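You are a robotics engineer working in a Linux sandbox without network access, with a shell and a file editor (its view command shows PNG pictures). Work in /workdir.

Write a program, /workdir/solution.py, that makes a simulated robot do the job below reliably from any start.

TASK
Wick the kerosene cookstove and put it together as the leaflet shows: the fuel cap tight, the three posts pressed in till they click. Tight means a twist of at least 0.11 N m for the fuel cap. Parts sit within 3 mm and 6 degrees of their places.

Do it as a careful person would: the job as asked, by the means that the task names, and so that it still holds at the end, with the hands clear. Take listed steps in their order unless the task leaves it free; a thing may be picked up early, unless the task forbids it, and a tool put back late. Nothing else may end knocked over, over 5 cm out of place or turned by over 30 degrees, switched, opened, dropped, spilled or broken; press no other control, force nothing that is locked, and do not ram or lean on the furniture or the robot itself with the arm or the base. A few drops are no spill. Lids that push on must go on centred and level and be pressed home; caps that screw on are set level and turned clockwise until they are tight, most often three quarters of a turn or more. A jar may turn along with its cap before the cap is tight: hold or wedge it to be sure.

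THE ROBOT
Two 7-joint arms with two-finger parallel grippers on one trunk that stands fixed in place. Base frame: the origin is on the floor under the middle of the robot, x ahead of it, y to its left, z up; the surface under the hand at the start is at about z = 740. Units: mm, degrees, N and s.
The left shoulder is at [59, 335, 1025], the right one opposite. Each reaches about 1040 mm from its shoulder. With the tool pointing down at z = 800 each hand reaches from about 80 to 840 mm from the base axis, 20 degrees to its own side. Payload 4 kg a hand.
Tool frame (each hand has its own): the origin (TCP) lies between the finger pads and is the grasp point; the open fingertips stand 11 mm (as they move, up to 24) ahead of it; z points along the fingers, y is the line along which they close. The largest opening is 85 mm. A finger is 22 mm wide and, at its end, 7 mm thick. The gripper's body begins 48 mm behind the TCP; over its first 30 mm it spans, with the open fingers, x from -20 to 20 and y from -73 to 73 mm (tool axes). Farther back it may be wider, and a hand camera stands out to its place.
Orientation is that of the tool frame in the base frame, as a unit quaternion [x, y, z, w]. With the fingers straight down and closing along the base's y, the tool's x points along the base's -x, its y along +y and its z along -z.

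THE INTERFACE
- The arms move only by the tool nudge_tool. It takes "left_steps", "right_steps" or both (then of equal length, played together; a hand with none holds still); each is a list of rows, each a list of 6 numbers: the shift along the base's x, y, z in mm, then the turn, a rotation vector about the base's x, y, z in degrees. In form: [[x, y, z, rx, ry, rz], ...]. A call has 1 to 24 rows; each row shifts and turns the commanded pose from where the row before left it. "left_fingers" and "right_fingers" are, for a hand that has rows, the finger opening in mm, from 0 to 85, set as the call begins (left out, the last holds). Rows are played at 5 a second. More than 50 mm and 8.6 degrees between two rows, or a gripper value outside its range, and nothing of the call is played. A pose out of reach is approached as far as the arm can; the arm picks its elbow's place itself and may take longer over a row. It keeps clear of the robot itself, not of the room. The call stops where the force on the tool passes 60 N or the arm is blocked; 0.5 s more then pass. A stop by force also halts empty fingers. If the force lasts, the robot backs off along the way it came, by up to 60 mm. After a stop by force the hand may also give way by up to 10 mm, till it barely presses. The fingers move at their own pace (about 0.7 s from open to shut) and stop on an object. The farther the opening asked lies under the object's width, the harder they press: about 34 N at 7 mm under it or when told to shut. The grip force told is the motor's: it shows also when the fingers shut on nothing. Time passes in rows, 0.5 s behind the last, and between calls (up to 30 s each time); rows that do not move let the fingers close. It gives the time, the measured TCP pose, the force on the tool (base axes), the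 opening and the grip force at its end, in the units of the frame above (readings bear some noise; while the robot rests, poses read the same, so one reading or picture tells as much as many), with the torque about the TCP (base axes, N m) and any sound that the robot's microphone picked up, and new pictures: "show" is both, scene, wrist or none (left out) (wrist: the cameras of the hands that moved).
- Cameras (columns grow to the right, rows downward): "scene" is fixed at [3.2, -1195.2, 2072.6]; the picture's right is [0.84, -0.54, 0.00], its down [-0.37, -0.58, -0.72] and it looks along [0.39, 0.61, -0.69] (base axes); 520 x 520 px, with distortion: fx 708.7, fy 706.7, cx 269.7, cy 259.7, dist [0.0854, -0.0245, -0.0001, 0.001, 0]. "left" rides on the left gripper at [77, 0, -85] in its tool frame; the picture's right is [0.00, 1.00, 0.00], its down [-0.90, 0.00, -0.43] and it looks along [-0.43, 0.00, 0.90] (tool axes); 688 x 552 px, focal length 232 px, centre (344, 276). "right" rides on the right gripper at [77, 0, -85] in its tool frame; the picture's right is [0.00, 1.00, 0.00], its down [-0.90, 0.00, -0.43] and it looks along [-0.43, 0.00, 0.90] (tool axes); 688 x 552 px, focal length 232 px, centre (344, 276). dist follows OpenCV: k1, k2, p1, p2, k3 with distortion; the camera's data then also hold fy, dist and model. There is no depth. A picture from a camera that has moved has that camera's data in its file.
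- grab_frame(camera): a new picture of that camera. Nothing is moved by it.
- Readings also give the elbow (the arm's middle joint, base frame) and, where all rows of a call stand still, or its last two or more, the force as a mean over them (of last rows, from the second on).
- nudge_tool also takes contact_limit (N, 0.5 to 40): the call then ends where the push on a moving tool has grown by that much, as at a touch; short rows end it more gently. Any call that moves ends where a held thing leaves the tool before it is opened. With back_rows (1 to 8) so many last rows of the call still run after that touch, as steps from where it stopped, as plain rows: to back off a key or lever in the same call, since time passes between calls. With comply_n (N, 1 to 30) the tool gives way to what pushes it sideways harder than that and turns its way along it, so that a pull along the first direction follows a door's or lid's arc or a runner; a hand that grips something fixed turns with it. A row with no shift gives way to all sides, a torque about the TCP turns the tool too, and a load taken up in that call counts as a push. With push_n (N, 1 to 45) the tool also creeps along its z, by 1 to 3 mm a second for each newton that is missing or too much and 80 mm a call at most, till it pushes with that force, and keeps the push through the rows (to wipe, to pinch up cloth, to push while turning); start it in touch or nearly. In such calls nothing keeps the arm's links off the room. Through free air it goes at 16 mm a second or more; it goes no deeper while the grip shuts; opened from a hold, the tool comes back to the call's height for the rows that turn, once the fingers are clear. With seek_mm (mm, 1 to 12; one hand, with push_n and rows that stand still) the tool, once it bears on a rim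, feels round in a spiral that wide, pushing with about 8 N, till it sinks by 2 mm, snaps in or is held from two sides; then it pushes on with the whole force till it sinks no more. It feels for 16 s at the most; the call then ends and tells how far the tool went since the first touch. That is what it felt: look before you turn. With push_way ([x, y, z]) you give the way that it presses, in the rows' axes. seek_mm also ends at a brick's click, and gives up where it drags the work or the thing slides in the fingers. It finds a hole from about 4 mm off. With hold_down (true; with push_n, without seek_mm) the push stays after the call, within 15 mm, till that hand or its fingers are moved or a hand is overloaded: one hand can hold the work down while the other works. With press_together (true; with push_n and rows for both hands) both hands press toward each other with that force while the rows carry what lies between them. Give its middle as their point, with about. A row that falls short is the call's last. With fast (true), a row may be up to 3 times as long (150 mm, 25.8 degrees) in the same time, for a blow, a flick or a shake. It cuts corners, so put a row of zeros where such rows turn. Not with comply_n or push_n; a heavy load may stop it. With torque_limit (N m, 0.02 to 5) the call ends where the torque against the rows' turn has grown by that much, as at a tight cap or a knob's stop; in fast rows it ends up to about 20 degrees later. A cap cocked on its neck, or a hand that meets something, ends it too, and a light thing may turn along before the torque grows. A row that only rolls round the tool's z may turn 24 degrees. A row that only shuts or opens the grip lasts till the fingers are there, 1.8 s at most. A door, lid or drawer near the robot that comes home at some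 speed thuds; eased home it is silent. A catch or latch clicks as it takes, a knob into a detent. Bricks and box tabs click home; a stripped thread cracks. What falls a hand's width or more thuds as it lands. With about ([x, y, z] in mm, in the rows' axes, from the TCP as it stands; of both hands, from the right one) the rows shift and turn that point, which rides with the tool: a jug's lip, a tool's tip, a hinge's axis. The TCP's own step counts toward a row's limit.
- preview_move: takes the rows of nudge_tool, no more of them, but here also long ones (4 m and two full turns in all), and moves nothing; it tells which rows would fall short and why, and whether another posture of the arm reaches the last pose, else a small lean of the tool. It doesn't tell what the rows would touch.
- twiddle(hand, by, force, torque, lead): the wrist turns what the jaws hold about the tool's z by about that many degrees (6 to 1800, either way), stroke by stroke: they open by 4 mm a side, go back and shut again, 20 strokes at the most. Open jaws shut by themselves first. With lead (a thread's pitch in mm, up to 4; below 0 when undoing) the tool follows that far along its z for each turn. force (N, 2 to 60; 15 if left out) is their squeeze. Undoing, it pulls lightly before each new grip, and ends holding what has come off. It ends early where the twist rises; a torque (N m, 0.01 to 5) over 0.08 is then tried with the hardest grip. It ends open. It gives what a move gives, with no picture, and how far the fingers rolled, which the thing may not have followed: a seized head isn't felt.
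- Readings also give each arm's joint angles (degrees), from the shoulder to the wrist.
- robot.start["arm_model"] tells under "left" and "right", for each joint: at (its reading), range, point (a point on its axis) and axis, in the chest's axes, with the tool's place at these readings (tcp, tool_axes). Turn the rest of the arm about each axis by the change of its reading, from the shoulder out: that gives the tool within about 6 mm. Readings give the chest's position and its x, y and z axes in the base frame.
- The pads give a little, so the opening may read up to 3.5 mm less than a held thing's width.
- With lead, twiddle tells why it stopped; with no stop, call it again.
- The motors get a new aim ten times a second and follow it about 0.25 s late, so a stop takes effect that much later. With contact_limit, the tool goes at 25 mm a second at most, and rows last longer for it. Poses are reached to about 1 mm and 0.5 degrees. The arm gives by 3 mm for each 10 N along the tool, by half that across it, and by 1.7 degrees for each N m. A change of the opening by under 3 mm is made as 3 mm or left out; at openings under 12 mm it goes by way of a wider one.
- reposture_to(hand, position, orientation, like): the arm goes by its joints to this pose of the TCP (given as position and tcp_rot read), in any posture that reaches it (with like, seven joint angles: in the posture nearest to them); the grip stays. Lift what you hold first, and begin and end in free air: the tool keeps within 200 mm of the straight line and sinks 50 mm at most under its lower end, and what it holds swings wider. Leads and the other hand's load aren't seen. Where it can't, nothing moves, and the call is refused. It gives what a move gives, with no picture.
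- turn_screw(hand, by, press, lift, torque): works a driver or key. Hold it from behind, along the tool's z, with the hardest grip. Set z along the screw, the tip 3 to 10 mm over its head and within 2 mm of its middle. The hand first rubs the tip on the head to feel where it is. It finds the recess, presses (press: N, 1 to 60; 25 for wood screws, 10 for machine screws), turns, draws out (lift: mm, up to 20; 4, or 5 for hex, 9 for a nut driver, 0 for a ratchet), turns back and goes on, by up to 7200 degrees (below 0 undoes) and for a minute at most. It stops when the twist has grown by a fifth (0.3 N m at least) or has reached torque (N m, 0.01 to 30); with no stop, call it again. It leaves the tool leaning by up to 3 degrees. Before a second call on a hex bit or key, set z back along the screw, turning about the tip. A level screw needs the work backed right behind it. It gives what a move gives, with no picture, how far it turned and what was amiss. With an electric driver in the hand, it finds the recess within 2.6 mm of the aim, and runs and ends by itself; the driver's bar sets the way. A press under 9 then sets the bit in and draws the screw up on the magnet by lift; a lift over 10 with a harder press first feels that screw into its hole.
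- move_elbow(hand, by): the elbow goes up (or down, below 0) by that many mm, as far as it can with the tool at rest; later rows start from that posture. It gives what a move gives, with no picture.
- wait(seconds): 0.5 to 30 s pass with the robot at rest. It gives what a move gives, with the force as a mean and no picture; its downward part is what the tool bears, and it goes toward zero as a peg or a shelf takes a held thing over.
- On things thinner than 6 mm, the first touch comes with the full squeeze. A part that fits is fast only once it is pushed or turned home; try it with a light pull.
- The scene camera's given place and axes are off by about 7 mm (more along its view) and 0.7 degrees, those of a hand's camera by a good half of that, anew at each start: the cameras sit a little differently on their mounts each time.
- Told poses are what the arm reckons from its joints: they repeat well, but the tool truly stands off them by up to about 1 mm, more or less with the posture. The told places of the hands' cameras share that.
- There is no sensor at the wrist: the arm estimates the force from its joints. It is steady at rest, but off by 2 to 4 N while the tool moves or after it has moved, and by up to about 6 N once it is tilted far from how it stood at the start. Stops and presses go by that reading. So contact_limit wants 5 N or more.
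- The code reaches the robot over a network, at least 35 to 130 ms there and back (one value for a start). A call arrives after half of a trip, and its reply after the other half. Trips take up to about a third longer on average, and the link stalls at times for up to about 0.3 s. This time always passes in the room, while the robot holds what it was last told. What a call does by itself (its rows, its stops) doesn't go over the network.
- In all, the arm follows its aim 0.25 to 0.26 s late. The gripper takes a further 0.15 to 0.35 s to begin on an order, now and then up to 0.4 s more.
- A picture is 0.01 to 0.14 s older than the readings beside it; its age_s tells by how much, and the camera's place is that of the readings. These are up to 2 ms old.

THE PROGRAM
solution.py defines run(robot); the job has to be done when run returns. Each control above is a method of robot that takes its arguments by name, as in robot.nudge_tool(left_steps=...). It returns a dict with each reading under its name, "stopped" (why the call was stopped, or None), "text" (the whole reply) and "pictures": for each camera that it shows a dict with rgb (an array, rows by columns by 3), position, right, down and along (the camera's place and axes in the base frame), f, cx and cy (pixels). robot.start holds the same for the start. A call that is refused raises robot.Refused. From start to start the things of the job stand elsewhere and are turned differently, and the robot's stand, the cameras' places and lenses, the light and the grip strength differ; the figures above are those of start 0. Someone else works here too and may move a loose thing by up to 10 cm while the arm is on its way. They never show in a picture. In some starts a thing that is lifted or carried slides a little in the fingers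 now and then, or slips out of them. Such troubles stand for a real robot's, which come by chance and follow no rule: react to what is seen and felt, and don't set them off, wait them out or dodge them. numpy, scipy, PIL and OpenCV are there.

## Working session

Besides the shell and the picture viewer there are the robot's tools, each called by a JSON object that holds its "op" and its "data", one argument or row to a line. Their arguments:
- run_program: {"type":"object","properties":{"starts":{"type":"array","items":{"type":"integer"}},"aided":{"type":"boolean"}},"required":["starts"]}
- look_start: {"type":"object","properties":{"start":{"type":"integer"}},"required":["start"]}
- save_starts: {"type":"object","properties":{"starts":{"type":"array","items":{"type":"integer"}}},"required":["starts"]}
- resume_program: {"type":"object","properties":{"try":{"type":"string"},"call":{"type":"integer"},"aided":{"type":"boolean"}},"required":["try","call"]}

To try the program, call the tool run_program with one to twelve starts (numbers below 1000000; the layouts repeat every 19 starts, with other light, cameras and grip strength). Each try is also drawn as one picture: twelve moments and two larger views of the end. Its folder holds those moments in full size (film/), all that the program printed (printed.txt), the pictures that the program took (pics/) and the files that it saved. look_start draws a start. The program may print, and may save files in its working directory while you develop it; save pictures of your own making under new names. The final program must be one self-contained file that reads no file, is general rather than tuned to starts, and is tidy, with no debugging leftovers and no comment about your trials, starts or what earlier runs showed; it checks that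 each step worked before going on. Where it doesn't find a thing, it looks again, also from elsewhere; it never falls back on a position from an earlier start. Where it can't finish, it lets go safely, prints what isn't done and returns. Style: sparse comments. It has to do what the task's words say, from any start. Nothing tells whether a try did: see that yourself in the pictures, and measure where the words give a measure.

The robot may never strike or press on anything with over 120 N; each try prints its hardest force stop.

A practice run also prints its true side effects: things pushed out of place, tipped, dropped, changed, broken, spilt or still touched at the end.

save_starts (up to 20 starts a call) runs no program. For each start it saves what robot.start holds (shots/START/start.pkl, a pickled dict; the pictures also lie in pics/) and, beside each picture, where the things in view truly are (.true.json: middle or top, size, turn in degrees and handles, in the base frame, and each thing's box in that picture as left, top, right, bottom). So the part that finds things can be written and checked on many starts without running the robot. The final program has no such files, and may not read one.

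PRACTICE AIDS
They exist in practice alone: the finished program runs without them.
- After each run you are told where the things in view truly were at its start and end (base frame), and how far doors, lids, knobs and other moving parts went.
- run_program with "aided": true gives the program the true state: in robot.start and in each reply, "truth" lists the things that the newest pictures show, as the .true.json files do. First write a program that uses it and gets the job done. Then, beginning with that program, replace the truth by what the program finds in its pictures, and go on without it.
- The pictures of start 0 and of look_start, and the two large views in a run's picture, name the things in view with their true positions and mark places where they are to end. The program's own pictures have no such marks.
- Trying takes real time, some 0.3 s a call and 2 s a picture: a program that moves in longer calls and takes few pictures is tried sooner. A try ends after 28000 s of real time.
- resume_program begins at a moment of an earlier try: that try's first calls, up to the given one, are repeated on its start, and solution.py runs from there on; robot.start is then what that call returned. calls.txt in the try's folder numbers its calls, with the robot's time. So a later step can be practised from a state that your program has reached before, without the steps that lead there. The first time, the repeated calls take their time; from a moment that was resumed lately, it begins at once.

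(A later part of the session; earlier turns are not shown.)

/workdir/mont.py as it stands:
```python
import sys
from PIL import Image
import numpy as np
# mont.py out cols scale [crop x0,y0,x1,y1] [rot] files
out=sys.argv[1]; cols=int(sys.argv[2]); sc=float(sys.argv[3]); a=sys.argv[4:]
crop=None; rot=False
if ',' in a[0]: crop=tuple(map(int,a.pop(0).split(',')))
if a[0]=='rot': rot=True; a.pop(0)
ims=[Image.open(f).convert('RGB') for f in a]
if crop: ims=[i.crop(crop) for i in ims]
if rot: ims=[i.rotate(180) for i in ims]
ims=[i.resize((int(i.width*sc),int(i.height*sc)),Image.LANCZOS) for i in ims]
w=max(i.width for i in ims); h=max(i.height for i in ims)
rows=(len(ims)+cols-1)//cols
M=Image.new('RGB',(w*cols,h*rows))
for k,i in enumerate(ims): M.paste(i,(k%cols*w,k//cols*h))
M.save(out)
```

```bash
cd /workdir && cat src/e_bench.py src/f_plan.py
```

```text
# ---------------------------------------------------------------- what is where

HEADROOM = 25.0
COUNTS = {WICK: len(TUBES), POST: len(SOCKETS)}


def parking(side, stove):
    return Pose((470, stove[1] + (400 if side == "left" else -500), 1100), tool_axes(0, 12))


class Thing:
    def __init__(self, shape, pose, views=(), fitted=False):
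        self.shape, self.pose, self.views, self.fitted = shape, pose, list(views), fitted

    @property
    def middle(self):
        return self.pose(self.shape.middle)

    @property
    def points(self):
        return self.pose(self.shape.skin)

    @property
    def is_askew(self):
        return not is_level(self.pose) and 5 < self.pose.tilt < 175

    def holds(self, rod):
        return norm(rod.pose.p - self.pose.p) < 10


class Bench:
    """The stove, the board and all parts that have been found. A part that is lost or held has no place here."""

    def __init__(self, stove, views):
        self.stove = Thing(STOVE, stove)
        self.board = Thing(BOARD, fit(BOARD, Pose(stove(X * BOARD_AHEAD)), views, (5, 5, 0, 0, 0, 1)).pose)
        self.things, self.phantoms = [self.stove], []
        self.parking = {side: parking(side, stove.p) for side in SIDES}

    def all(self, shape, fitted=False):
        return [thing for thing in self.things if thing.shape is shape and thing.fitted == fitted]

    def missing(self, shape):
        return COUNTS.get(shape, 1) - sum(thing.shape is shape for thing in self.things)

    def forget(self, thing):
        """Drops a thing that turned out not to be at its place."""
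        self.things.remove(thing)
        self.phantoms.append(thing)

    def add(self, thing):
        """Takes in a thing that seems to show, unless it is known or the same sight has misled twice."""
        def alike(others):
            return sum(other.shape is thing.shape and norm(other.middle - thing.middle) < 12 for other in others)

        new = not alike(self.things) and alike(self.phantoms) < 2
        if new:
            self.things.append(thing)
        return new

    def ceiling(self, place=np.zeros(3), radius=np.inf, but=None):
        """The height over which a hand may travel, everywhere or just round one place."""
        points = np.concatenate([thing.points for thing in self.things if thing is not but])
        return points[norm(points[:, :2] - place[:2]) < radius, 2].max(initial=BOARD_Z) + HEADROOM

    def floor(self, points):
        on_board = (np.abs(self.board.pose.inv(points)[..., :2]) < BOARD_HALF).all(-1)
        return np.where(on_board, BOARD_Z, TABLE_Z)

    def cloud(self, but=None):
        return np.concatenate([thing.points for thing in self.things + [self.board] if thing is not but])

    def screens(self, point, but=None):
        return [(thing.shape, thing.pose) for thing in self.things
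                if thing is not but and norm((thing.middle - point)[:2]) < 170]

    def room(self, places):
        """How far each place lies, in plan, from every thing and from the leaflet and walls."""
        points = self.cloud()
        return cKDTree(points[np.abs(points[:, 2] - BOARD_Z) > 0.01, :2]).query(places[..., :2])[0]

    def free_spots(self, thing, margin=15):
        """A few level places with room for the thing and a hand, handy to both the thing and the robot."""
        spots = self.board.pose(grid((-280, -460, 0), (100, 420, 0), 20).reshape(-1, 3))
        spots[:, 2] = self.floor(spots)
        rim = spots[:, None] + polar(thing.shape.radius + margin, np.arange(0, 360, 45))
        room = self.room(spots) - thing.shape.radius
        usable = (self.floor(rim) == spots[:, 2:]).all(1) & (room > 35) & (spots[:, 0] > 430)
        cost = norm(spots - thing.middle) / 3 + np.abs(spots[:, 0] - 520) - np.minimum(room, 140)
        chosen = []
        for spot in spots[usable][np.argsort(cost[usable])]:
            if len(chosen) < 4 and all(norm(spot - other) > 110 for other in chosen):
                chosen.append(spot)
        return chosen

    def gaps(self, shape, pose):
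        """How far the pose lies over the floor, and how far its points lie from all known things."""
        points = pose(shape.skin)
        others = cKDTree(np.concatenate([thing.points for thing in self.things]))
        return np.percentile(points[:, 2] - self.floor(points), 1), others.query(points[::3])[0]

    def rests_freely(self, shape, pose):
        """Whether the pose stands on the floor, outside all known things."""
        over_floor, apart = self.gaps(shape, pose)
        in_leaflet = (np.abs(self.board.pose.inv(pose(shape.middle)) - (260, 0, 0)) < (100, 212, 99)).all()
        return -4 < over_floor < 7 and not in_leaflet and np.mean(apart < 4) < 0.08

    def is_propped(self, shape, pose):
        """Whether the pose touches a known thing without passing through it."""
        over_floor, apart = self.gaps(shape, pose)
        return over_floor > -4 and apart.min() < 6 and np.mean(apart < 2) < 0.12

    def views_of(self, shape, pose, edges):
        views = nearest(edges.views, pose(shape.middle))
        for view in views:
            view.screens = self.screens(pose.p)
        return views

    def room_on(self, edges):
        rows, columns = edges.places.shape[:2]
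        return np.kron(self.room(edges.places[::2, ::2]), np.ones((2, 2)))[:rows, :columns]

    def sightings(self, shape, count, edges):
        """The fits of the shape on the floor, each with its views, the clearest first."""
        standing = shape in STANDS.values()
        allowed = self.room_on(edges) > min(8, shape.radius / 3)
        rests, found = resting(shape, (BOARD_Z,) if standing else (TABLE_Z, BOARD_Z)), []
        # A rod on end shows so little that it would never compete with one on its side.
        groups = [list(group) for _, group in groupby(rests, lambda rest: shape in HOLDERS and rest.tilt < 45)]
        for poses in (poses for group in groups for poses in edges.peaks(shape, group, allowed, 2 * count + 2)):
            views = self.views_of(shape, poses[0], edges)
            fits = [refit(shape, pose, views) for pose in poses]
            fits += [fit_leaning(shape, pose, views) for pose in poses if abs(pose.axis[2]) < 1e-6]
            best = max((f for f in fits if self.rests_freely(shape, f.pose)),
                       key=lambda f: f.evidence + 0.04 * f.count * is_level(f.pose), default=None)
            if best and colour_fits(shape, best.pose, views):
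                found.append((best, views))
        found.sort(key=lambda pair: -pair[0].support)
        dev('search', shape.name, np.round([f.support for f, _ in found], 2))
        return [(best, views) for best, views in found if best.support > (0.28 if standing else 0.38)]

    def perch(self, shape, edges):
        """The clearest fit of the shape on or against other things, with its views, or None."""
        plain, found = BARE_RING if shape is RING else shape, []
        allowed = self.room_on(edges) < max(shape.radius, shape.height / 2)
        for pose in edges.likeliest(plain, perching(plain, self.ceiling() - HEADROOM), allowed, 30):
            views = self.views_of(shape, pose, edges)
            best = fit_leaning(plain, pose, views, (9, 7, 5, 3, 2, 1.5))
            if shape is RING and best.support > 0.3:
                best = max((fit_leaning(RING, best.pose @ spin(a), views) for a in range(0, 120, 6)),
                           key=lambda f: f.evidence)
            if self.is_propped(shape, best.pose) and colour_fits(shape, best.pose, views):
                found.append((best, views))
        dev('perch', shape.name, sorted(((round(f.support, 2), f.count, (f.pose(shape.middle) - self.stove.pose.p).round().astype(int).tolist(), round(f.pose.tilt)) for f, _ in found), reverse=True)[:6])
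        return max((pair for pair in found if pair[0].support > 0.48), key=lambda pair: pair[0].evidence, default=None)

    def on_stove(self, thing):
        return norm((thing.middle - self.stove.pose.p)[:2]) < STOVE.radius

    def in_holder(self, thing):
        return any(holder.holds(thing) for holder in self.all(HOLDERS.get(thing.shape)))

    def empty_holders(self, rod):
        return [holder for holder in self.all(HOLDERS[rod]) if not any(map(holder.holds, self.all(rod)))]

    def search_holders(self, rod, edges):
        """Adds the missing rods that stand in a holder, be it a known one or not."""
        for holder in self.empty_holders(rod):
            views = [view for view in nearest(edges.views, holder.middle, 3) if view.shows(holder.middle)]
            if self.missing(rod) and views and is_filled(holder.shape, holder.pose, views):
                self.add(Thing(rod, holder.pose))
        unseen = min(self.missing(rod), COUNTS[rod] - len(self.all(HOLDERS[rod])))
        for (pose, _, _), _ in self.sightings(STANDS[rod], unseen, edges) if unseen > 0 else ():
            if self.missing(rod) and self.rests_freely(STANDS[rod], pose) and self.add(Thing(rod, pose)):
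                self.things.append(Thing(HOLDERS[rod], pose))

    def search(self, shape, edges, aloft=False):
        """Adds the missing parts of this shape that show in the edge map; with aloft, also one that is propped up."""
        if shape in HOLDERS:
            self.search_holders(shape, edges)
        if not self.missing(shape):
            return
        sightings = self.sightings(shape, self.missing(shape), edges)
        clearest = max((found.support for found, _ in sightings), default=0)
        perch = aloft and clearest < 0.7 and self.perch(shape, edges)
        if perch and perch[0].support > clearest + 0.06:
            self.add(Thing(shape, perch[0].pose, perch[1]))
        for found, views in sightings:
            if self.missing(shape) and self.rests_freely(shape, found.pose):
                self.add(Thing(shape, found.pose, views))


# ---------------------------------------------------------------- choosing how to hold a part

Grasp = namedtuple("Grasp", "pose width opening cost")
Move = namedtuple("Move", "cost arm grasp pick put")
LOOK_BACK, ELBOW_ROOM, STEEPEST = 55.0, 40.0, 63.0


def pinch(pitch, low, width, opening, past=None, wall=0.0, cost=0.0):
    """A grasp in the part's frame. The fingers lean by pitch, end low over the foot and reach past the axis."""
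    sin, cos = abs(np.sin(np.radians(pitch))), np.cos(np.radians(pitch))
    past = 11 + 4 * sin if past is None else past
    tip = Pose(((past - 11 * cos) * np.sign(pitch), wall, low + 11 * sin), tool_axes(0, pitch))
    return Grasp(tip @ Pose(-UP * tip_reach(width)), width, opening, cost + (pitch / 45) ** 2 + 0.3 * (pitch < 0))


def moved(grasp, change):
    return grasp._replace(pose=change @ grasp.pose)


def end_for_end(shape):
    return Pose(UP * shape.height, turn(X * 180))


def by_the_ends(lean, aside, opening):
    """A grasp of a lying wick from end to end, for one that has rolled against something."""
    past = 3.2 - abs(np.sin(np.radians(lean))) * (11 + abs(aside))
    tip = Pose(WICK.middle, np.c_[Y, UP, X]) @ Pose(R=turn(-Y * lean)) @ Pose((aside, 0, past))
    return Grasp(tip @ Pose(-UP * tip_reach(57)), 57, opening, 2 + abs(aside) / 6 + (70 - opening) / 8)


# Steep grasps stand a lying part up; those across it only turn or shift it.
LEANS, STEEP, ACROSS = (0, 15, 28, 40), (45, 58, -45, -58), (72, 90, 108, -72, -90, -108)
GRASPS = {
    CAP: [pinch(a, low, 30, 46, cost=low / 20) for a in LEANS for low in (3, 7)]
    + [moved(pinch(a, 3, 30, 46, past=12), change) for a in STEEP for change in (Pose(), end_for_end(CAP))]
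    + [pinch(a, -2, 30, 46, past=9) for a in (90, -90)],
    WICK: [pinch(a, 41.5, 8, 24) for a in LEANS] + [pinch(a, 34, 8, 24, past=2.6, cost=1) for a in STEEP]
    + [pinch(a, low, 8, 17, past=2.6, cost=low / 50) for a in ACROSS[:2] for low in (18, 32, 45)]
    + [pinch(a, low, 8, 14, past=2.6, cost=2) for a, low in ((58, 44), (72, 48), (90, 48), (-72, 0))]
    + [by_the_ends(way * lean, way * aside, opening)
       for lean, aside in ((0, 0), (0, 7), (6, 6)) for way in (1, -1)[:1 + bool(aside)] for opening in (70, 64)],
    NARROW: [pinch(a, low, 55, 74, cost=low / 25) for a in LEANS for low in (42, 54)]
    + [pinch(a, 36, 55, 74, cost=2) for a in STEEP] + [pinch(a, 24, 55, 70, cost=2) for a in ACROSS[:3]],
    SPREADER: [pinch(a, 11, 14, 32) for a in LEANS + (50, 58, -15, -28)]
    + [pinch(a, abs(a) / 5 - 22, 59, 72, past=5) for a in (105, 118, 130, -105, -118, -130)],
    WIDE: [pinch(a, low, 3.8, 20, wall=wall, cost=(low - 62) / 12)
           for a in (0, 14, 26, 36) for low in (62, 67, 73) for wall in (-45.3, 45.3)]
    + [pinch(a, 69, 3.8, 20, wall=wall, cost=1) for a in STEEP[:2] for wall in (-45.3, 45.3)],
    CASING: [pinch(a, 83, 3.8, 20, wall=wall) for a in (0, 12, 22, 32) + STEEP[:2] for wall in (-57, 57)],
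    POST: [pinch(a, 98 + a / 6, 13.6, 30) for a in LEANS]
    + [pinch(a, low, 13.6, 30, past=5, cost=1) for a in STEEP for low in (70, 95)]
    + [pinch(a, low, 13.6, 24, past=4.5, cost=abs(low - 57) / 30) for a in ACROSS for low in (25, 57, 90)],
    RING: [moved(pinch(a, 5.5, 6.9, 26, cost=way / 300), spin(LUGS[0]) @ Pose(X * 52) @ spin(way))
           for a in (0, 12, 24, 34) for way in (0, 180)],
}


def on_shoulder(grasp):
    """The pinch of a post's pin that leans like grasp and bears on the shoulder with the fingers' lowest edge."""
    x, _, z = grasp.pose.axis
    return pinch(round(np.degrees(np.arctan2(x, -z))), POST_SHOULDER + 1, 7, 22, past=-22 * z)


def back(tool, distance=LOOK_BACK):
    return tool @ Pose(-UP * distance)


def released(grasp):
    return min(grasp.opening, max(grasp.width + 8, 13))


class Planner:
    """Weighs the ways to work on one thing by the arms' postures and by the room round the hand."""

    def __init__(self, bench, arms, thing, failed=()):
        self.bench, self.arms, self.thing, self.failed = bench, arms, thing, failed
        self.clouds = {}
        for arm, other in (arms, arms[::-1]):
            parked = bench.parking[other.side](grid((-90, -90, -420), (90, 90, 30), 30).reshape(-1, 3))
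            self.clouds[arm] = np.concatenate([bench.cloud(but=thing), parked])

    def crowding(self, arm, tool, opening, sweep=0.0):
        """0 with room to spare, 1 at the least room allowed, infinite beyond; the hand comes from sweep back."""
        boxes = hand_boxes(opening)
        corners = tool(hand_points(opening))
        over_floor = (corners[:, 2] - self.bench.floor(corners)).reshape(-1, 8).min(1)
        boxes[:, 4] -= sweep
        q = tool.inv(self.clouds[arm])
        q = q[(np.abs(q[:, 0]) < 120) & (np.abs(q[:, 1]) < 100) & (q[:, 2] < 45) & (q[:, 2] > -460)]
        apart = norm(np.maximum(boxes[:, None, ::2] - q, q - boxes[:, None, 1::2]).clip(0)).min(1, initial=99)
        fingers = np.arange(len(boxes)) < 4
        least, ample = np.where(fingers, 0.7, 4), np.where(fingers, 5, 16)
        worst = ((ample - np.minimum(apart, over_floor + 0.3)) / (ample - least)).max()
        return np.inf if worst > 1 else max(worst, 0) ** 2

    def is_hidden(self, pose, eye):
        """Whether the stove stands between the eye and the thing's middle."""
        to_stove = self.bench.stove.pose.inv
        return STOVE.hides(to_stove(pose([self.thing.shape.middle])), to_stove(eye))[0]

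    def effort(self, arm, tool, riding, ceiling):
        """The strain of working at the pose, of looking at it and of lifting things away from it."""
        if 180 - tool.tilt > STEEPEST:
            return np.inf
        across = MIRROR[arm.side][1] * (tool.p - self.bench.stove.pose.p)[1]
        total = strain(arm.side, tool) + (max(0, across) / 200) ** 2
        for pose in (back(tool), raised(tool, riding, ceiling)):
            if total < np.inf:
                total += strain(arm.side, pose) / 2
        return total

    def options(self, arm, grasp, poses):
        """(effort, pose) for each turn of each pose about its own axis, the easiest first."""
        shape, rated = self.thing.shape, []
        riding = riding_points(grasp.width, Load(shape, grasp.pose.inv, grasp))
        for pose in poses:
            ceiling = self.bench.ceiling(pose.p, shape.radius + ELBOW_ROOM, self.thing)
            turns = range(0, 360, 120) if shape is RING else bearing(pose.R[2]) + np.arange(0, 360, 15)
            rated += [(self.effort(arm, p @ grasp.pose, riding, ceiling), p) for p in (pose @ spin(a) for a in turns)]
        return sorted((option for option in rated if option[0] < np.inf), key=lambda option: option[0])

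    def roomiest(self, arm, grasp, options, limit, picking=False):
        """The cheapest option under limit. To pick, the hand comes along its axis; else it goes straight up or down."""
        best, opening = None, grasp.opening if picking else released(grasp)
        for effort, pose in options:
            if effort >= limit:
                break
            tool = pose @ grasp.pose
            cost = effort + 1.5 * self.crowding(arm, tool, opening, LOOK_BACK * picking)
            if picking and cost < limit:
                # The fingertips move forward as they close.
                scrapes = self.crowding(arm, tool, grasp.width) == np.inf
                cost += np.inf if scrapes else 3 * self.is_hidden(pose, back(tool)(arm.mount.p))
            if cost < limit and all(self.crowding(arm, tool + UP * h, opening) < np.inf for h in (20, 55)):
                limit, best = cost, pose
        return (limit, best) if best else (np.inf, None)

    def putting(self, arm, targets):
        """The best of the targets for what the arm holds, or None."""
        grasp = arm.load.grasp
        return self.roomiest(arm, grasp, self.options(arm, grasp, targets), np.inf)[1]

    def move(self, targets, start=None, limit=99):
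        """The best way to take the thing to one of the targets, or None. Pick and put are poses of the thing."""
        shape, start, best = self.thing.shape, start or self.thing.pose, Move(limit, *[None] * 4)
        stances = [start] + [start @ end_for_end(shape)] * (shape in REVERSIBLE)
        for grasp in sorted(GRASPS[shape], key=lambda grasp: grasp.cost):
            for arm in self.arms:
                picks = targets and grasp.cost < best.cost and self.options(arm, grasp, stances)
                puts = picks and self.options(arm, grasp, targets)
                if puts:
                    base = grasp.cost + 0.4 * arm.at(self.bench.parking[arm.side], 15, 8)
                    base += 0.7 * sum(move.arm is arm and move.grasp is grasp for move in self.failed)
                    spare = best.cost - base
                    put_cost, put = self.roomiest(arm, grasp, puts, spare - picks[0][0])
                    pick_cost, pick = self.roomiest(arm, grasp, picks, spare - put_cost, picking=True)
                    if pick:
                        best = Move(base + pick_cost + put_cost, arm, grasp, pick, put)
        return best if best.arm else None

    def laying(self, targets):
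        """The best way to lay the thing on its side so that a second move can take it to a target, or None."""
        for spot in self.bench.free_spots(self.thing, 48)[:2] + self.bench.free_spots(self.thing):
            poses = [on_floor(self.thing.shape, turn(polar(90, a))) + spot for a in range(0, 360, 30)]
            if not self.move(poses):
                continue
            seconds = [(self.move(targets, pose, 7), pose) for pose in poses]
            for limit in (4, 5, 7):
                first = self.move([pose for second, pose in seconds if second and second.cost < limit])
                if first:
                    return first
        return None

    def tipping(self):
        """The best way to set an overturned spreader on edge, so that it settles on its foot when let go."""
        poses = [on_floor(SPREADER, turn(polar(tilt, a))) for tilt in (50, 62, 73) for a in range(0, 360, 30)]
        return self.move([pose + spot for spot in self.bench.free_spots(self.thing)[:2] for pose in poses])
```

```bash
cd /workdir && cat src/g_job.py src/h_run.py src/z_dev.py
```

```text
# ---------------------------------------------------------------- the job

# A seat's place on the stove, how deep its part goes in, and how far short of that it may come to bear.
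Seat = namedtuple("Seat", "shape place depth slack")
STEPS = ([Seat(CAP, NECK - UP * 5, 6, 1.8)]
         + [Seat(WICK, (*TUBES[k, :2], TANK_TOP), 35, 15) for k in (0, 7, 1, 6, 2, 5, 3, 4)]
         + [Seat(NARROW, UP * PLATE_TOP, 28, 3.2), Seat(SPREADER, UP * (PLATE_TOP + 63), 8, 3.5),
            Seat(WIDE, UP * PLATE_TOP, 75, 3.2), Seat(CASING, UP * PLATE_TOP, 82, 3.2)]
         + [Seat(POST, (*socket[:2], TANK_TOP), 18, 12) for socket in SOCKETS]
         + [Seat(RING, UP * (TANK_TOP + POST_SHOULDER), 12, 5)])
SEARCH_ORDER = (CASING, RING, WIDE, NARROW, SPREADER, CAP, WICK, POST)
NEAR_HOPS = [np.zeros(3), *polar(2, [0, 180, 60, 240, 120, 300])]
FAR_HOPS = list(polar(4, [0, 180, 45, 225, 90, 270, 135, 315]))
# How far a part may slide along and turn about the tool's axes in the fingers.
PLAY = {CAP: (1.5, 0.3, 2, 0, 0, 0), SPREADER: (1.5, 0.3, 2, 0, 0, 0), NARROW: (3, 0.7, 3, 0, 3, 0),
        **dict.fromkeys((WIDE, CASING, RING), (3, 0.7, 3, 3, 3, 0))}
TOUCH, FIRST_PUSH = 7.0, 24.0


def is_tight(torques, idle, twist=0.28):
    """Asks for well over the 0.11 N m of the task, since torques are only estimated from the joints."""
    return sum(torque - idle > twist for torque in torques[-5:]) >= 3


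class Job:
    def __init__(self, robot):
        self.rig = Rig(robot)
        self.arms = tuple(self.rig.arms.values())
        self.bench, self.last_seen, self.failed, self.stove_checked = None, {}, [], False
        self.stoves = {}  # the stove's pose as each arm reckons it

    def planner(self, thing):
        return Planner(self.bench, self.arms, thing, self.failed)

    # -------- getting about

    def travel(self, arm, goal, fingers=None):
        """Goes straight up, over everything, and straight down to goal."""
        if goal is not self.bench.parking[arm.side]:
            self.park(*(other for other in self.arms if other is not arm))
        riding, ceiling = riding_points(arm.opening, arm.load), self.bench.ceiling()

        def clear(tool):
            if not arm.load:
                return tool
            return raised(tool, riding, self.bench.ceiling(tool(arm.load.pose.p), arm.load.shape.radius + ELBOW_ROOM))

        start = clear(arm.pose)
        if not arm.at(arm.aloft(start, ceiling), 3, 2):
            arm.follow(start, arm.aloft(start, ceiling))
        arm.fly(clear(goal), ceiling, fingers)
        if not arm.at(goal, 1, 0.5):
            arm.follow(clear(goal), goal)

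    def park(self, *arms):
        for arm in arms:
            if not arm.at(self.bench.parking[arm.side], 15, 8):
                self.travel(arm, self.bench.parking[arm.side])

    # -------- looking

    def find_stove(self, arm, middle):
        """Looks down on where the stove seems to be, then from further back and from the sides."""
        for shift in ((0, 0, 0), (-120, 0, 0), (-80, 150, 0), (-80, -150, 0)):
            burner = Pose(middle + shift + UP * PLATE_TOP, tool_axes(arm.heading_to(middle), 25))
            arm.fly(back(burner, 230), 0)
            views = [arm.view()]
            found = fit_stove(spot_stove(views)[0], views)
            if found.support > 0.25:
                return Pose((*found.pose.p[:2], BOARD_Z), found.pose.R)
        raise Hopeless("the stove is not to be seen")

    def survey(self):
        """Finds the stove, calibrates both hand cameras on it and finds the parts."""
        pictures = self.rig.reading["pictures"]
        middle, _ = spot_stove([View(pictures["scene"])] + [View(pictures[arm.side], arm) for arm in self.arms])
        self.arms[1].fly(parking("right", middle), 0)
        stove, views = self.find_stove(self.arms[0], middle), []
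        for arm in self.arms:
            burner, close = Pose(stove.p + UP * PLATE_TOP, tool_axes(arm.heading_to(stove.p), 25)), []
            for distance, roll in ((230, 0), (230, 80), (115, 80), (115, -80), (115, 0)):
                arm.fly(back(burner, distance) @ spin(roll), 0)
                close.append(arm.view())
            self.stoves[arm] = stove = calibrate(arm, stove, close)
            dev('cal', arm.side, fmt(stove), np.round([support(STOVE, stove, [v])[0] for v in close], 2))
            arm.follow(arm.pose + UP * 100)
            views += close[:1] + self.sweep(arm, self.survey_spots(arm))
            arm.fly(parking(arm.side, stove.p), 0)
        self.bench = Bench(stove, views)
        edges = EdgeMap(views, stove.p[:2] + (-330, -600), stove.p[:2] + (300, 560))
        for shape in SEARCH_ORDER:
            self.bench.search(shape, edges)
        for shape in SEARCH_ORDER:
            self.look_for(shape)

    def survey_spots(self, arm):
        spots = np.array([(-30, -200, 0), (-30, -400, 0), (-200, -400, 0), (-200, -200, 0)])
        return self.stoves[arm].p + spots * MIRROR[arm.side]

    def sweep(self, arm, spots, height=1050):
        views = []
        for x, y, _ in spots:
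            arm.fly(Pose((x, y, height), tool_axes(0, np.interp(x, (450, 650), (12, 22)))), 0, 85)
            views.append(arm.view())
        return views

    def look_for(self, shape):
        """Searches for missing parts of the shape round where one was last seen, then everywhere."""
        stove = self.bench.stove.pose.p
        rounds = [self.last_seen.get(shape, stove) + (-30, 0, 0) + polar(75, [45, 135, 225, 315])]
        rounds += [self.survey_spots(arm) for arm in self.arms]
        rounds += [stove + polar(150, [80, 180, 280]) + (-100, 0, 0)]
        rounds += [stove + polar(90, [0, 120, 240]) + (90, y, 0) for y in (-420, 330)]
        for spots in rounds:
            if not self.bench.missing(shape):
                return
            spots = np.clip(spots, (400, stove[1] - 520, 0), (stove[0] + 110, stove[1] + 420, 0))
            middle = spots.mean(0)
            arm = self.arms[int(middle[1] < stove[1])]
            height = max(1020, self.bench.ceiling() + 75)
            self.travel(arm, Pose((*spots[0, :2], height), tool_axes(0, 22)), 85)
            edges = EdgeMap(self.sweep(arm, spots, height), middle[:2] - 260, middle[:2] + 260, height - 30)
            self.bench.search(shape, edges, aloft=True)

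    def look_again(self, thing, view):
        """Refines the thing's pose from close by; forgets a thing that is not where it was."""
        shape = STANDS[thing.shape] if self.bench.in_holder(thing) else thing.shape
        view.screens = self.bench.screens(thing.middle, but=thing)
        found = refit(shape, thing.pose, [view] + ([] if is_level(thing.pose) and shape is not POST else thing.views))
        share = support(shape, found.pose, [view])[0]
        dev('again', shape.name, f'{share:.2f}', (found.pose.p - thing.pose.p).round(1), versus(thing.shape, found.pose))
        if shape is thing.shape:
            there = share > 0.3 and colour_fits(shape, found.pose, [view])
        else:
            there = is_filled(HOLDERS[thing.shape], thing.pose, [view])
        if not there:
            self.bench.forget(thing)
            raise Trouble(f"the {thing.shape.name} is not where it was")
        # A standing post mirrors its surroundings, so that one view places it worse than several did.
        if shape is not STANDS[POST]:
            thing.pose = found.pose

    def check_load(self, arm, view):
        """Measures how the part lies in the fingers. Rods hang straight, and the camera sees them end on."""
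        shape, pose, _ = arm.load
        tool = arm.pose
        dev('load', shape.name, 'nominal', versus(shape, tool @ pose))
        if shape in PLAY:
            view.screens = self.bench.screens(tool(pose.p))
            found = fit_shaken(shape, tool @ pose, view, PLAY[shape], tool.R, tool(UP * (tip_reach(arm.opening) - 6)))
            dev('  fit', f'{found.support:.2f}/{found.count}', versus(shape, found.pose))
            if found.support > 0.42:
                arm.load = arm.load._replace(pose=tool.inv @ found.pose)

    def check_stove(self, arm, view):
        """Makes sure that the stove under the held part stands where it stood; else finds it anew."""
        stove = self.stoves[arm]
        view.screens = self.bench.screens(stove.p) + [(arm.load.shape, arm.pose @ arm.load.pose)]
        found = fit(STOVE, stove, [view], (2, 2, 0, 0, 0, 0), (4, 3, 2, 1.5))
        dev('stove', f'{found.support:.2f}/{found.count}', (found.pose.p - stove.p).round(1))
        checked, self.stove_checked = self.stove_checked, False
        hidden = found.count < 25 or angle(view.camera.p - stove(UP * PLATE_TOP), UP) > 55
        if checked or hidden or found.support > 0.3 and norm(found.pose.p - stove.p) < 2.5:
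            return
        self.let_go()
        self.travel(arm, Pose(stove.p + (-70, 0, 280), tool_axes(arm.heading_to(stove.p), 25)), 85)
        view = arm.view()
        rough = Pose(spot_stove([view])[0], stove.R)
        view.screens = [(thing.shape, rough @ stove.inv @ thing.pose) for thing in self.bench.things if thing.fitted]
        found = best_fit(STOVE, [rough @ spin(a) for a in range(-45, 46, 15)], [view], (9, 9, 0, 0, 0, 9))
        if found.support < 0.25:
            raise Hopeless("the stove is no longer to be seen")
        if norm(found.pose(NECK) - stove(NECK)) > 2:
            change = found.pose @ stove.inv
            self.stoves = {other: change @ pose for other, pose in self.stoves.items()}
            for thing in self.bench.things:
                if thing.fitted or thing is self.bench.stove:
                    thing.pose = change @ thing.pose
        self.stove_checked = True
        raise Trouble("the stove did not show at its place")

    def sits(self, thing, view, fallen):
        """Whether the picture shows the part in its seat."""
        view.screens = self.bench.screens(thing.middle, but=thing)
        if thing.shape is WICK:
            return is_plugged(thing.pose(UP * (TUBES[0, 2] - TANK_TOP)), [view])
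        found = fit(thing.shape, thing.pose, [view], (2, 2, 2, 2, 2, 0), (4, 3, 2, 1.5))
        off = found.pose(thing.shape.middle) - thing.middle
        dev('seated', f'{found.support:.2f}/{found.count}', off.round(1), round(found.pose.tilt, 1), versus(thing.shape, thing.pose))
        off, tilt = norm(off * (1, 1, 0.6)), found.pose.tilt
        return off < 3 and tilt < 4 and found.support > (0.41 if fallen else 0.29) + 0.02 * (off + tilt)

    def check_seat(self, arm, thing, fallen):
        """Looks at a part that was let go, if need be twice. One that sits askew is loose again."""
        if self.sits(thing, arm.view(), fallen):
            return
        arm.follow(arm.aloft(back(arm.pose + UP * 20, 35), 0))
        view = arm.view()
        if self.sits(thing, view, fallen):
            return
        found = fit_shaken(thing.shape, thing.pose + UP * 4, view, (5, 5, 5, 7, 7, 0), np.eye(3), thing.middle)
        self.last_seen[thing.shape] = thing.middle
        thing.pose, thing.fitted = found.pose, False
        if thing.shape is WICK or found.support < 0.42:
            self.bench.things.remove(thing)
        raise Trouble(f"the {thing.shape.name} does not sit in its place")

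    # -------- handling

    def pick(self, thing, move):
        arm, grasp = move.arm, move.grasp
        hold = thing.pose.inv @ move.pick @ grasp.pose
        self.last_seen[thing.shape] = thing.middle
        self.travel(arm, back(thing.pose @ hold), grasp.opening)
        self.look_again(thing, arm.view())
        # Lit from above, a wick seems to lie higher than it does.
        tool = thing.pose @ hold - UP * 3 * (thing.shape is WICK and thing.is_askew)
        arm.follow(back(tool, LOOK_BACK - 8))
        if arm.follow(tool, stride=4, contact_limit=TOUCH) or arm.at(tool, 2.5, 2):
            arm.settle(tool)
            arm.grip(0)
        if arm.opening < 1 or abs(arm.opening - grasp.width) > 3:
            self.bench.forget(thing)
            self.withdraw(arm, grasp.opening)
            raise Trouble(f"the fingers missed the {thing.shape.name}")
        self.bench.things.remove(thing)
        arm.load = Load(thing.shape, grasp.pose.inv, grasp)

    def withdraw(self, arm, opening):
        arm.load = None
        arm.grip(opening)
        arm.follow(arm.aim + UP * 25, stride=10)
        arm.follow(arm.aim + UP * 40)

    def lower(self, arm, pose, seat):
        """Brings the held part down to pose; where it bears on a rim, it hops round till it goes in."""
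        tool, height = pose @ arm.load.pose.inv, seat.depth + 4
        ahead = spin(bearing(cross(tool.R[:, 1], UP)))
        # A part that bears a little high wherever it hops has sunk in the fingers.
        for hop, sunk in [(hop, 0) for hop in NEAR_HOPS] + [(hop, 5) for hop in NEAR_HOPS + FAR_HOPS]:
            goal = tool + ahead(hop)
            if arm.follow(goal + UP * height, stride=3, contact_limit=TOUCH):
                arm.settle(goal + UP * height)
                if height < 40 or arm.follow(goal + UP * 12, stride=3.5, contact_limit=TOUCH):
                    arm.follow(goal - UP * 3, stride=2, contact_limit=TOUCH)
            height = arm.pose.p[2] - tool.p[2]
            dev('lower', seat.shape.name, hop.round(1), (arm.pose.p - tool.p).round(1))
            if height < min(seat.slack + sunk, max(seat.depth - 3, seat.slack + 1)):
                return
            height += 4
            arm.follow(arm.pose + UP * 5)
        raise Trouble(f"the {seat.shape.name} does not go in")

    def push_straight(self, arm, tool, force):
        """Pushes down till it clicks or the force is reached. The arm yields aslant, so each step steers it back."""
        for _ in range(14):
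            if "snap" in self.rig.sounds or arm.read("ft_force")[2] > force or arm.pose.p[2] < tool.p[2] - 6:
                break
            if not arm.play([(*(tool.p - arm.pose.p)[:2], -3.5, *rotvec(tool.R @ arm.pose.R.T))]):
                break
        arm.follow(arm.pose)
        return "snap" in self.rig.sounds

    def press_post(self, arm, pose):
        """Presses the held post home; one that asks for more than the grip's friction, by its shoulder."""
        grasp = arm.load.grasp
        if self.push_straight(arm, pose @ grasp.pose, FIRST_PUSH):
            return
        arm.load = None
        for shift in (0, 1, -1):
            tool = pose @ on_shoulder(grasp).pose @ Pose(Y * shift)
            arm.grip(released(grasp))
            arm.follow(tool + UP * 4)
            arm.grip(8)
            arm.follow(tool, stride=2)
            arm.grip(0)
            if self.push_straight(arm, tool, 40):
                return
        self.withdraw(arm, grasp.opening)
        self.bench.things.append(Thing(POST, pose))
        raise Hopeless("a post does not click")

    def screw_cap(self, cap):
        """Turns the cap in short strokes, which keep the fingers off the burner plate, till it bears the twist."""
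        def tool(arm, roll):
            return self.stoves[arm] @ Pose(NECK + UP * (tip_reach(30) - 4), tool_axes(roll, 0))

        arm = min(self.arms, key=lambda arm: strain(arm.side, back(tool(arm, 0))))

        def torque():
            return arm.read("ft_torque")[2]

        def regrip():
            arm.grip(37)
            arm.follow(tool(arm, 40))
            arm.settle(tool(arm, 40))
            idle.append(torque())
            arm.grip(0)
            if abs(arm.opening - 30) > 3:
                self.withdraw(arm, 37)
                self.bench.things.remove(cap)
                raise Trouble("the fuel cap is not on its neck")

        self.travel(arm, back(tool(arm, 0), 30), 42)
        arm.follow(tool(arm, 0), stride=4, contact_limit=TOUCH)
        idle, tight = [], False
        for _ in range(24):
            regrip()
            if arm.play([(0, 0, -0.2, 0, 0, -13.3)] * 6, torque_limit=0.42) and torque() < np.median(idle) + 0.27:
                idle.append(torque())
                continue
            # A stop by torque turns the cap back a little, so the last bit goes in measured steps.
            regrip()
            torques = []
            while len(torques) < 26 and not is_tight(torques, np.median(idle)):
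                arm.play([(0, 0, 0, 0, 0, -3), np.zeros(6), np.zeros(6)])
                torques.append(torque())
            arm.play([np.zeros(6)] * 5, 37)
            tight = is_tight(torques, np.median(idle)) and is_tight(torques, torque(), 0.2)
            dev('twists', len(idle), round(np.median(idle), 2), np.round(torques[-8:], 2), torque(), tight)
            if tight:
                break
        self.withdraw(arm, 37)
        home = self.stoves[arm] @ Pose(NECK - UP * 12)
        found = fit(CAP, home, [arm.view()], (0.5, 0.5, 4, 0, 0, 0), (4, 3, 2, 1.5))
        dev('cap', f'{found.support:.2f}', (found.pose.p - home.p).round(1), versus(CAP, found.pose))
        cap.pose = home
        if not tight or found.support > 0.35 and found.pose.p[2] > home.p[2] + 3.3:
            raise Hopeless("the fuel cap does not screw down tight")

    def carry(self, arm, pose, seat):
        self.travel(arm, (pose + UP * (seat.depth + 18)) @ arm.load.grasp.pose)
        view = arm.view()
        self.check_load(arm, view)
        self.check_stove(arm, view)
        self.rig.sounds = ""
        self.lower(arm, pose, seat)

    def install(self, thing, move, seat):
        arm, shape, fallen = move.arm, thing.shape, False
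        self.pick(thing, move)
        pose = self.stoves[arm] @ self.bench.stove.pose.inv @ move.put
        try:
            self.carry(arm, pose, seat)
            if shape is POST:
                self.press_post(arm, pose)
        except Slipped:
            # What slips out right over its seat has most likely fallen into it.
            if norm((arm.pose.p - pose(move.grasp.pose.p))[:2]) > 25:
                raise
            if shape is POST:
                self.bench.things.append(Thing(POST, pose))
                raise
            fallen = True
        self.withdraw(arm, released(move.grasp))
        fitted = Thing(shape, pose, fitted=True)
        self.bench.things.append(fitted)
        if shape is not POST:
            self.check_seat(arm, fitted, fallen)
        if shape is CAP:
            self.screw_cap(fitted)

    def rests_for(self, thing):
        """Where the thing may be stood: a rod in a holder, anything else on a free spot."""
        if thing.shape in HOLDERS:
            return [holder.pose for holder in self.bench.empty_holders(thing.shape)]
        return [Pose(spot) for spot in self.bench.free_spots(thing)]

    def shift(self, thing, move):
        self.pick(thing, move)
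        self.put_down(move.arm, move.put)

    def put_down(self, arm, pose):
        shape, _, grasp = arm.load
        depth = HOLDERS[shape].height if shape in HOLDERS else 0
        self.travel(arm, pose @ grasp.pose + UP * (depth + 25))
        self.check_load(arm, arm.view())
        self.lower(arm, pose, Seat(shape, None, depth + 4, 12))
        self.last_seen[shape] = pose.p
        if round(pose.tilt) in RESTS.get(STANDS.get(shape), ()) + RESTS[shape]:
            self.bench.things.append(Thing(shape, pose))
        self.withdraw(arm, grasp.opening)

    def standing_up(self, thing, targets):
        """The best move to one of the targets, or None. The lie of an askew wick is too uncertain for that."""
        return None if thing.shape is WICK and thing.is_askew else self.planner(thing).move(targets)

    def better_pose(self, thing, target):
        """The best move to a pose that is easier to work from, or None."""
        rests = self.rests_for(thing)
        move = self.standing_up(thing, rests)
        if move or thing.shape is RING or thing.pose.tilt < 60 and thing.shape is not WICK:
            return move
        if thing.shape is SPREADER:
            return self.planner(thing).tipping()
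        return self.planner(thing).laying(rests if thing.shape in HOLDERS else [target])

    def detour(self, thing, target):
        """The thing to shift first and its move: this one to a better pose, or a neighbour out of the way."""
        move = self.better_pose(thing, target)
        if move:
            return thing, move
        loose = [other for other in self.bench.things if other.shape in GRASPS and other.shape not in HOLDERS
                 and not other.fitted and other is not thing]
        for other in sorted(loose, key=lambda other: norm(other.middle - thing.middle))[:3]:
            self.bench.things.remove(other)
            helps = self.better_pose(thing, target)
            self.bench.things.append(other)
            move = helps and self.planner(other).move(self.rests_for(other))
            if move:
                return other, move
        self.bench.forget(thing)
        raise Trouble(f"the {thing.shape.name} is out of reach")

    def candidates(self, shape, target):
        """The loose parts of the shape, the handiest first; what lies on the stove has to go before all others."""
        things = sorted(self.bench.all(shape),
                        key=lambda thing: (thing.pose.tilt > 5, thing.pose.p[0] + norm(thing.pose.p - target.p)))
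        if not things:
            raise Hopeless(f"the {shape.name} is not to be found")
        return [thing for thing in things if self.bench.on_stove(thing)] or things

    def do(self, seat):
        """Gets one part into its seat."""
        shape = lost = seat.shape
        for _ in range(14):
            move, target = None, self.bench.stove.pose @ Pose(seat.place)
            try:
                self.let_go()
                for kind in dict.fromkeys((lost, shape)):
                    self.look_for(kind)
                for thing in self.candidates(shape, target):
                    move = self.standing_up(thing, [target])
                    dev('plan', shape.name, move and (move.arm.side, round(float(move.cost), 1), round(180 - move.grasp.pose.tilt)), fmt(thing.pose))
                    if move:
                        return self.install(thing, move, seat)
                thing, move = self.detour(thing, target)
                dev('detour', thing.shape.name, move.arm.side, round(float(move.cost), 1), fmt(move.put))
                self.shift(thing, move)
            except Trouble as trouble:
                print(f"{trouble}; trying again")
                self.failed += [move] if move else []
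                if isinstance(trouble, Slipped):
                    lost, self.last_seen[trouble.shape] = trouble.shape, trouble.place
        raise Hopeless(f"the {shape.name} is not in its place")

    def let_go(self):
        """Sets down whatever a hand still holds: neatly if it can, else just as it is held."""
        for arm in (arm for arm in self.arms if arm.load):
            thing = Thing(arm.load.shape, arm.pose @ arm.load.pose)
            put = self.planner(thing).putting(arm, self.rests_for(thing))
            with suppress(Trouble):
                if put:
                    self.put_down(arm, put)
                    # A cap that would not go on may be upside down, so it has to be found afresh.
                    if thing.shape is CAP:
                        self.bench.things.remove(*self.bench.all(CAP))
            if arm.load:
                spot, opening = self.bench.free_spots(thing)[0], arm.load.grasp.opening
                tool = arm.pose + (spot - thing.middle) * (1, 1, 0)
                tool = raised(tool - UP * 1000, riding_points(arm.opening, arm.load), spot[2])
                self.travel(arm, tool + UP * 25)
                arm.follow(tool, stride=3, contact_limit=TOUCH)
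                self.last_seen[thing.shape] = spot
                self.withdraw(arm, opening)


def run(robot):
    job, todo = Job(robot), list(STEPS)
    try:
        job.survey()
        while todo:
            job.do(todo[0])
            todo.pop(0)
    except Exception as reason:
        print(f"Stopped: {reason}. Not done: {', '.join(seat.shape.name for seat in todo)}.")
    if job.bench:
        try:
            job.let_go()
            job.park(*job.arms)
        except Exception as reason:
            print(f"The hands are not parked: {reason}.")


import pickle, time
from PIL import Image
_JOB = []; _init = Job.__init__
def _devinit(self, robot): _init(self, robot); _JOB[:] = [self]
Job.__init__ = _devinit
_N = [0]; _RIG = []
_view, _call = Arm.view, Rig.call
def _devview(self):
    v = _view(self); _N[0] += 1; v.n = _N[0]
    pic = self.rig.reading['pictures'][self.side]
    d = {k: x for k, x in pic.items() if k != 'rgb'}
    d.update(side=self.side, p=v.tool.p, R=v.tool.R, opening=v.opening, mount=(self.mount.p, self.mount.R), truth=self.rig.reading.get('truth'), call=self.rig.__dict__.get('n', 0))
    ld = self.load; job = _JOB[0] if _JOB else None
    d['load'] = ld and (ld.shape.name, ld.pose.p, ld.pose.R, ld.grasp.width)
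    if job and job.bench: d['things'] = [(t.shape.name, t.pose.p, t.pose.R, t.fitted) for t in job.bench.things]; d['stove'] = (job.stoves[self].p, job.stoves[self].R)
    pickle.dump(d, open(f'v{_N[0]:03d}.pkl', 'wb')); Image.fromarray(v.rgb).save(f'v{_N[0]:03d}.png', compress_level=1)
    log('view', _N[0], self.side)
    return v
def log(*a):
    with open('log.txt', 'a') as f: print(*a, file=f)
def _devcall(self, name, **a):
    _RIG[:] = [self]; t = time.time(); r = _call(self, name, **a); self.n = self.__dict__.get('n', 0) + 1
    h = a.get('hand') or ('left' if 'left_steps' in a else 'right')
    if name not in ('grab_frame',):
        extra = [l[:150] for l in r['text'].split('\n') if not l.startswith(('left_', 'right_', 'chest', 'time', 'left joints', 'right joints'))]
        opts = {k: v for k, v in a.items() if not k.endswith('steps') and k not in ('hand', 'position', 'orientation', 'like')}
        log(self.n, name[:5], h[0], len(a.get(h + '_steps', [])), opts or '', 't', r.get('time'), f'({time.time() - t:.1f})', r.get(h + '_position'), 'F', r.get(h + '_ft_force'), 'T', r.get(h + '_ft_torque'), 'o', r.get(h + '_opening'), 'q', [int(x) for x in r.get(h + '_joint angles', [])], extra or '')
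    return r
Arm.view, Rig.call = _devview, _devcall
def fmt(P): return f'{P.p.round(1)} ax{P.axis.round(3)} yaw{bearing(P.R[:, 0]):.1f}'
def dev(*a, quiet=False): log('#-' if quiet else '##', *a)
NAMES = {WICK: 'cotton wick'}
def versus(shape, pose):
    """estimate minus truth"""
    c = pose(shape.middle); L = [t for t in _RIG[0].reading.get('truth') or [] if t['name'] == NAMES.get(shape, shape.name)]
    if not L: return '-'
    t = min(L, key=lambda t: norm(c - t['centre']))
    return f"err{(c - t['centre']).round(1)} tilt {pose.tilt:.1f}/{t['tilt']}"
```

```bash
cd /workdir && P=runs/035_start215/pics && python3 mont.py v/a.png 3 1.3 170,110,520,400 $P/352_left.png $P/372_left.png $P/394_left.png $P/416_left.png $P/437_left.png $P/459_right.png $P/477_right.png $P/492_left.png $P/524_right.png
```

```text
(no output)
```

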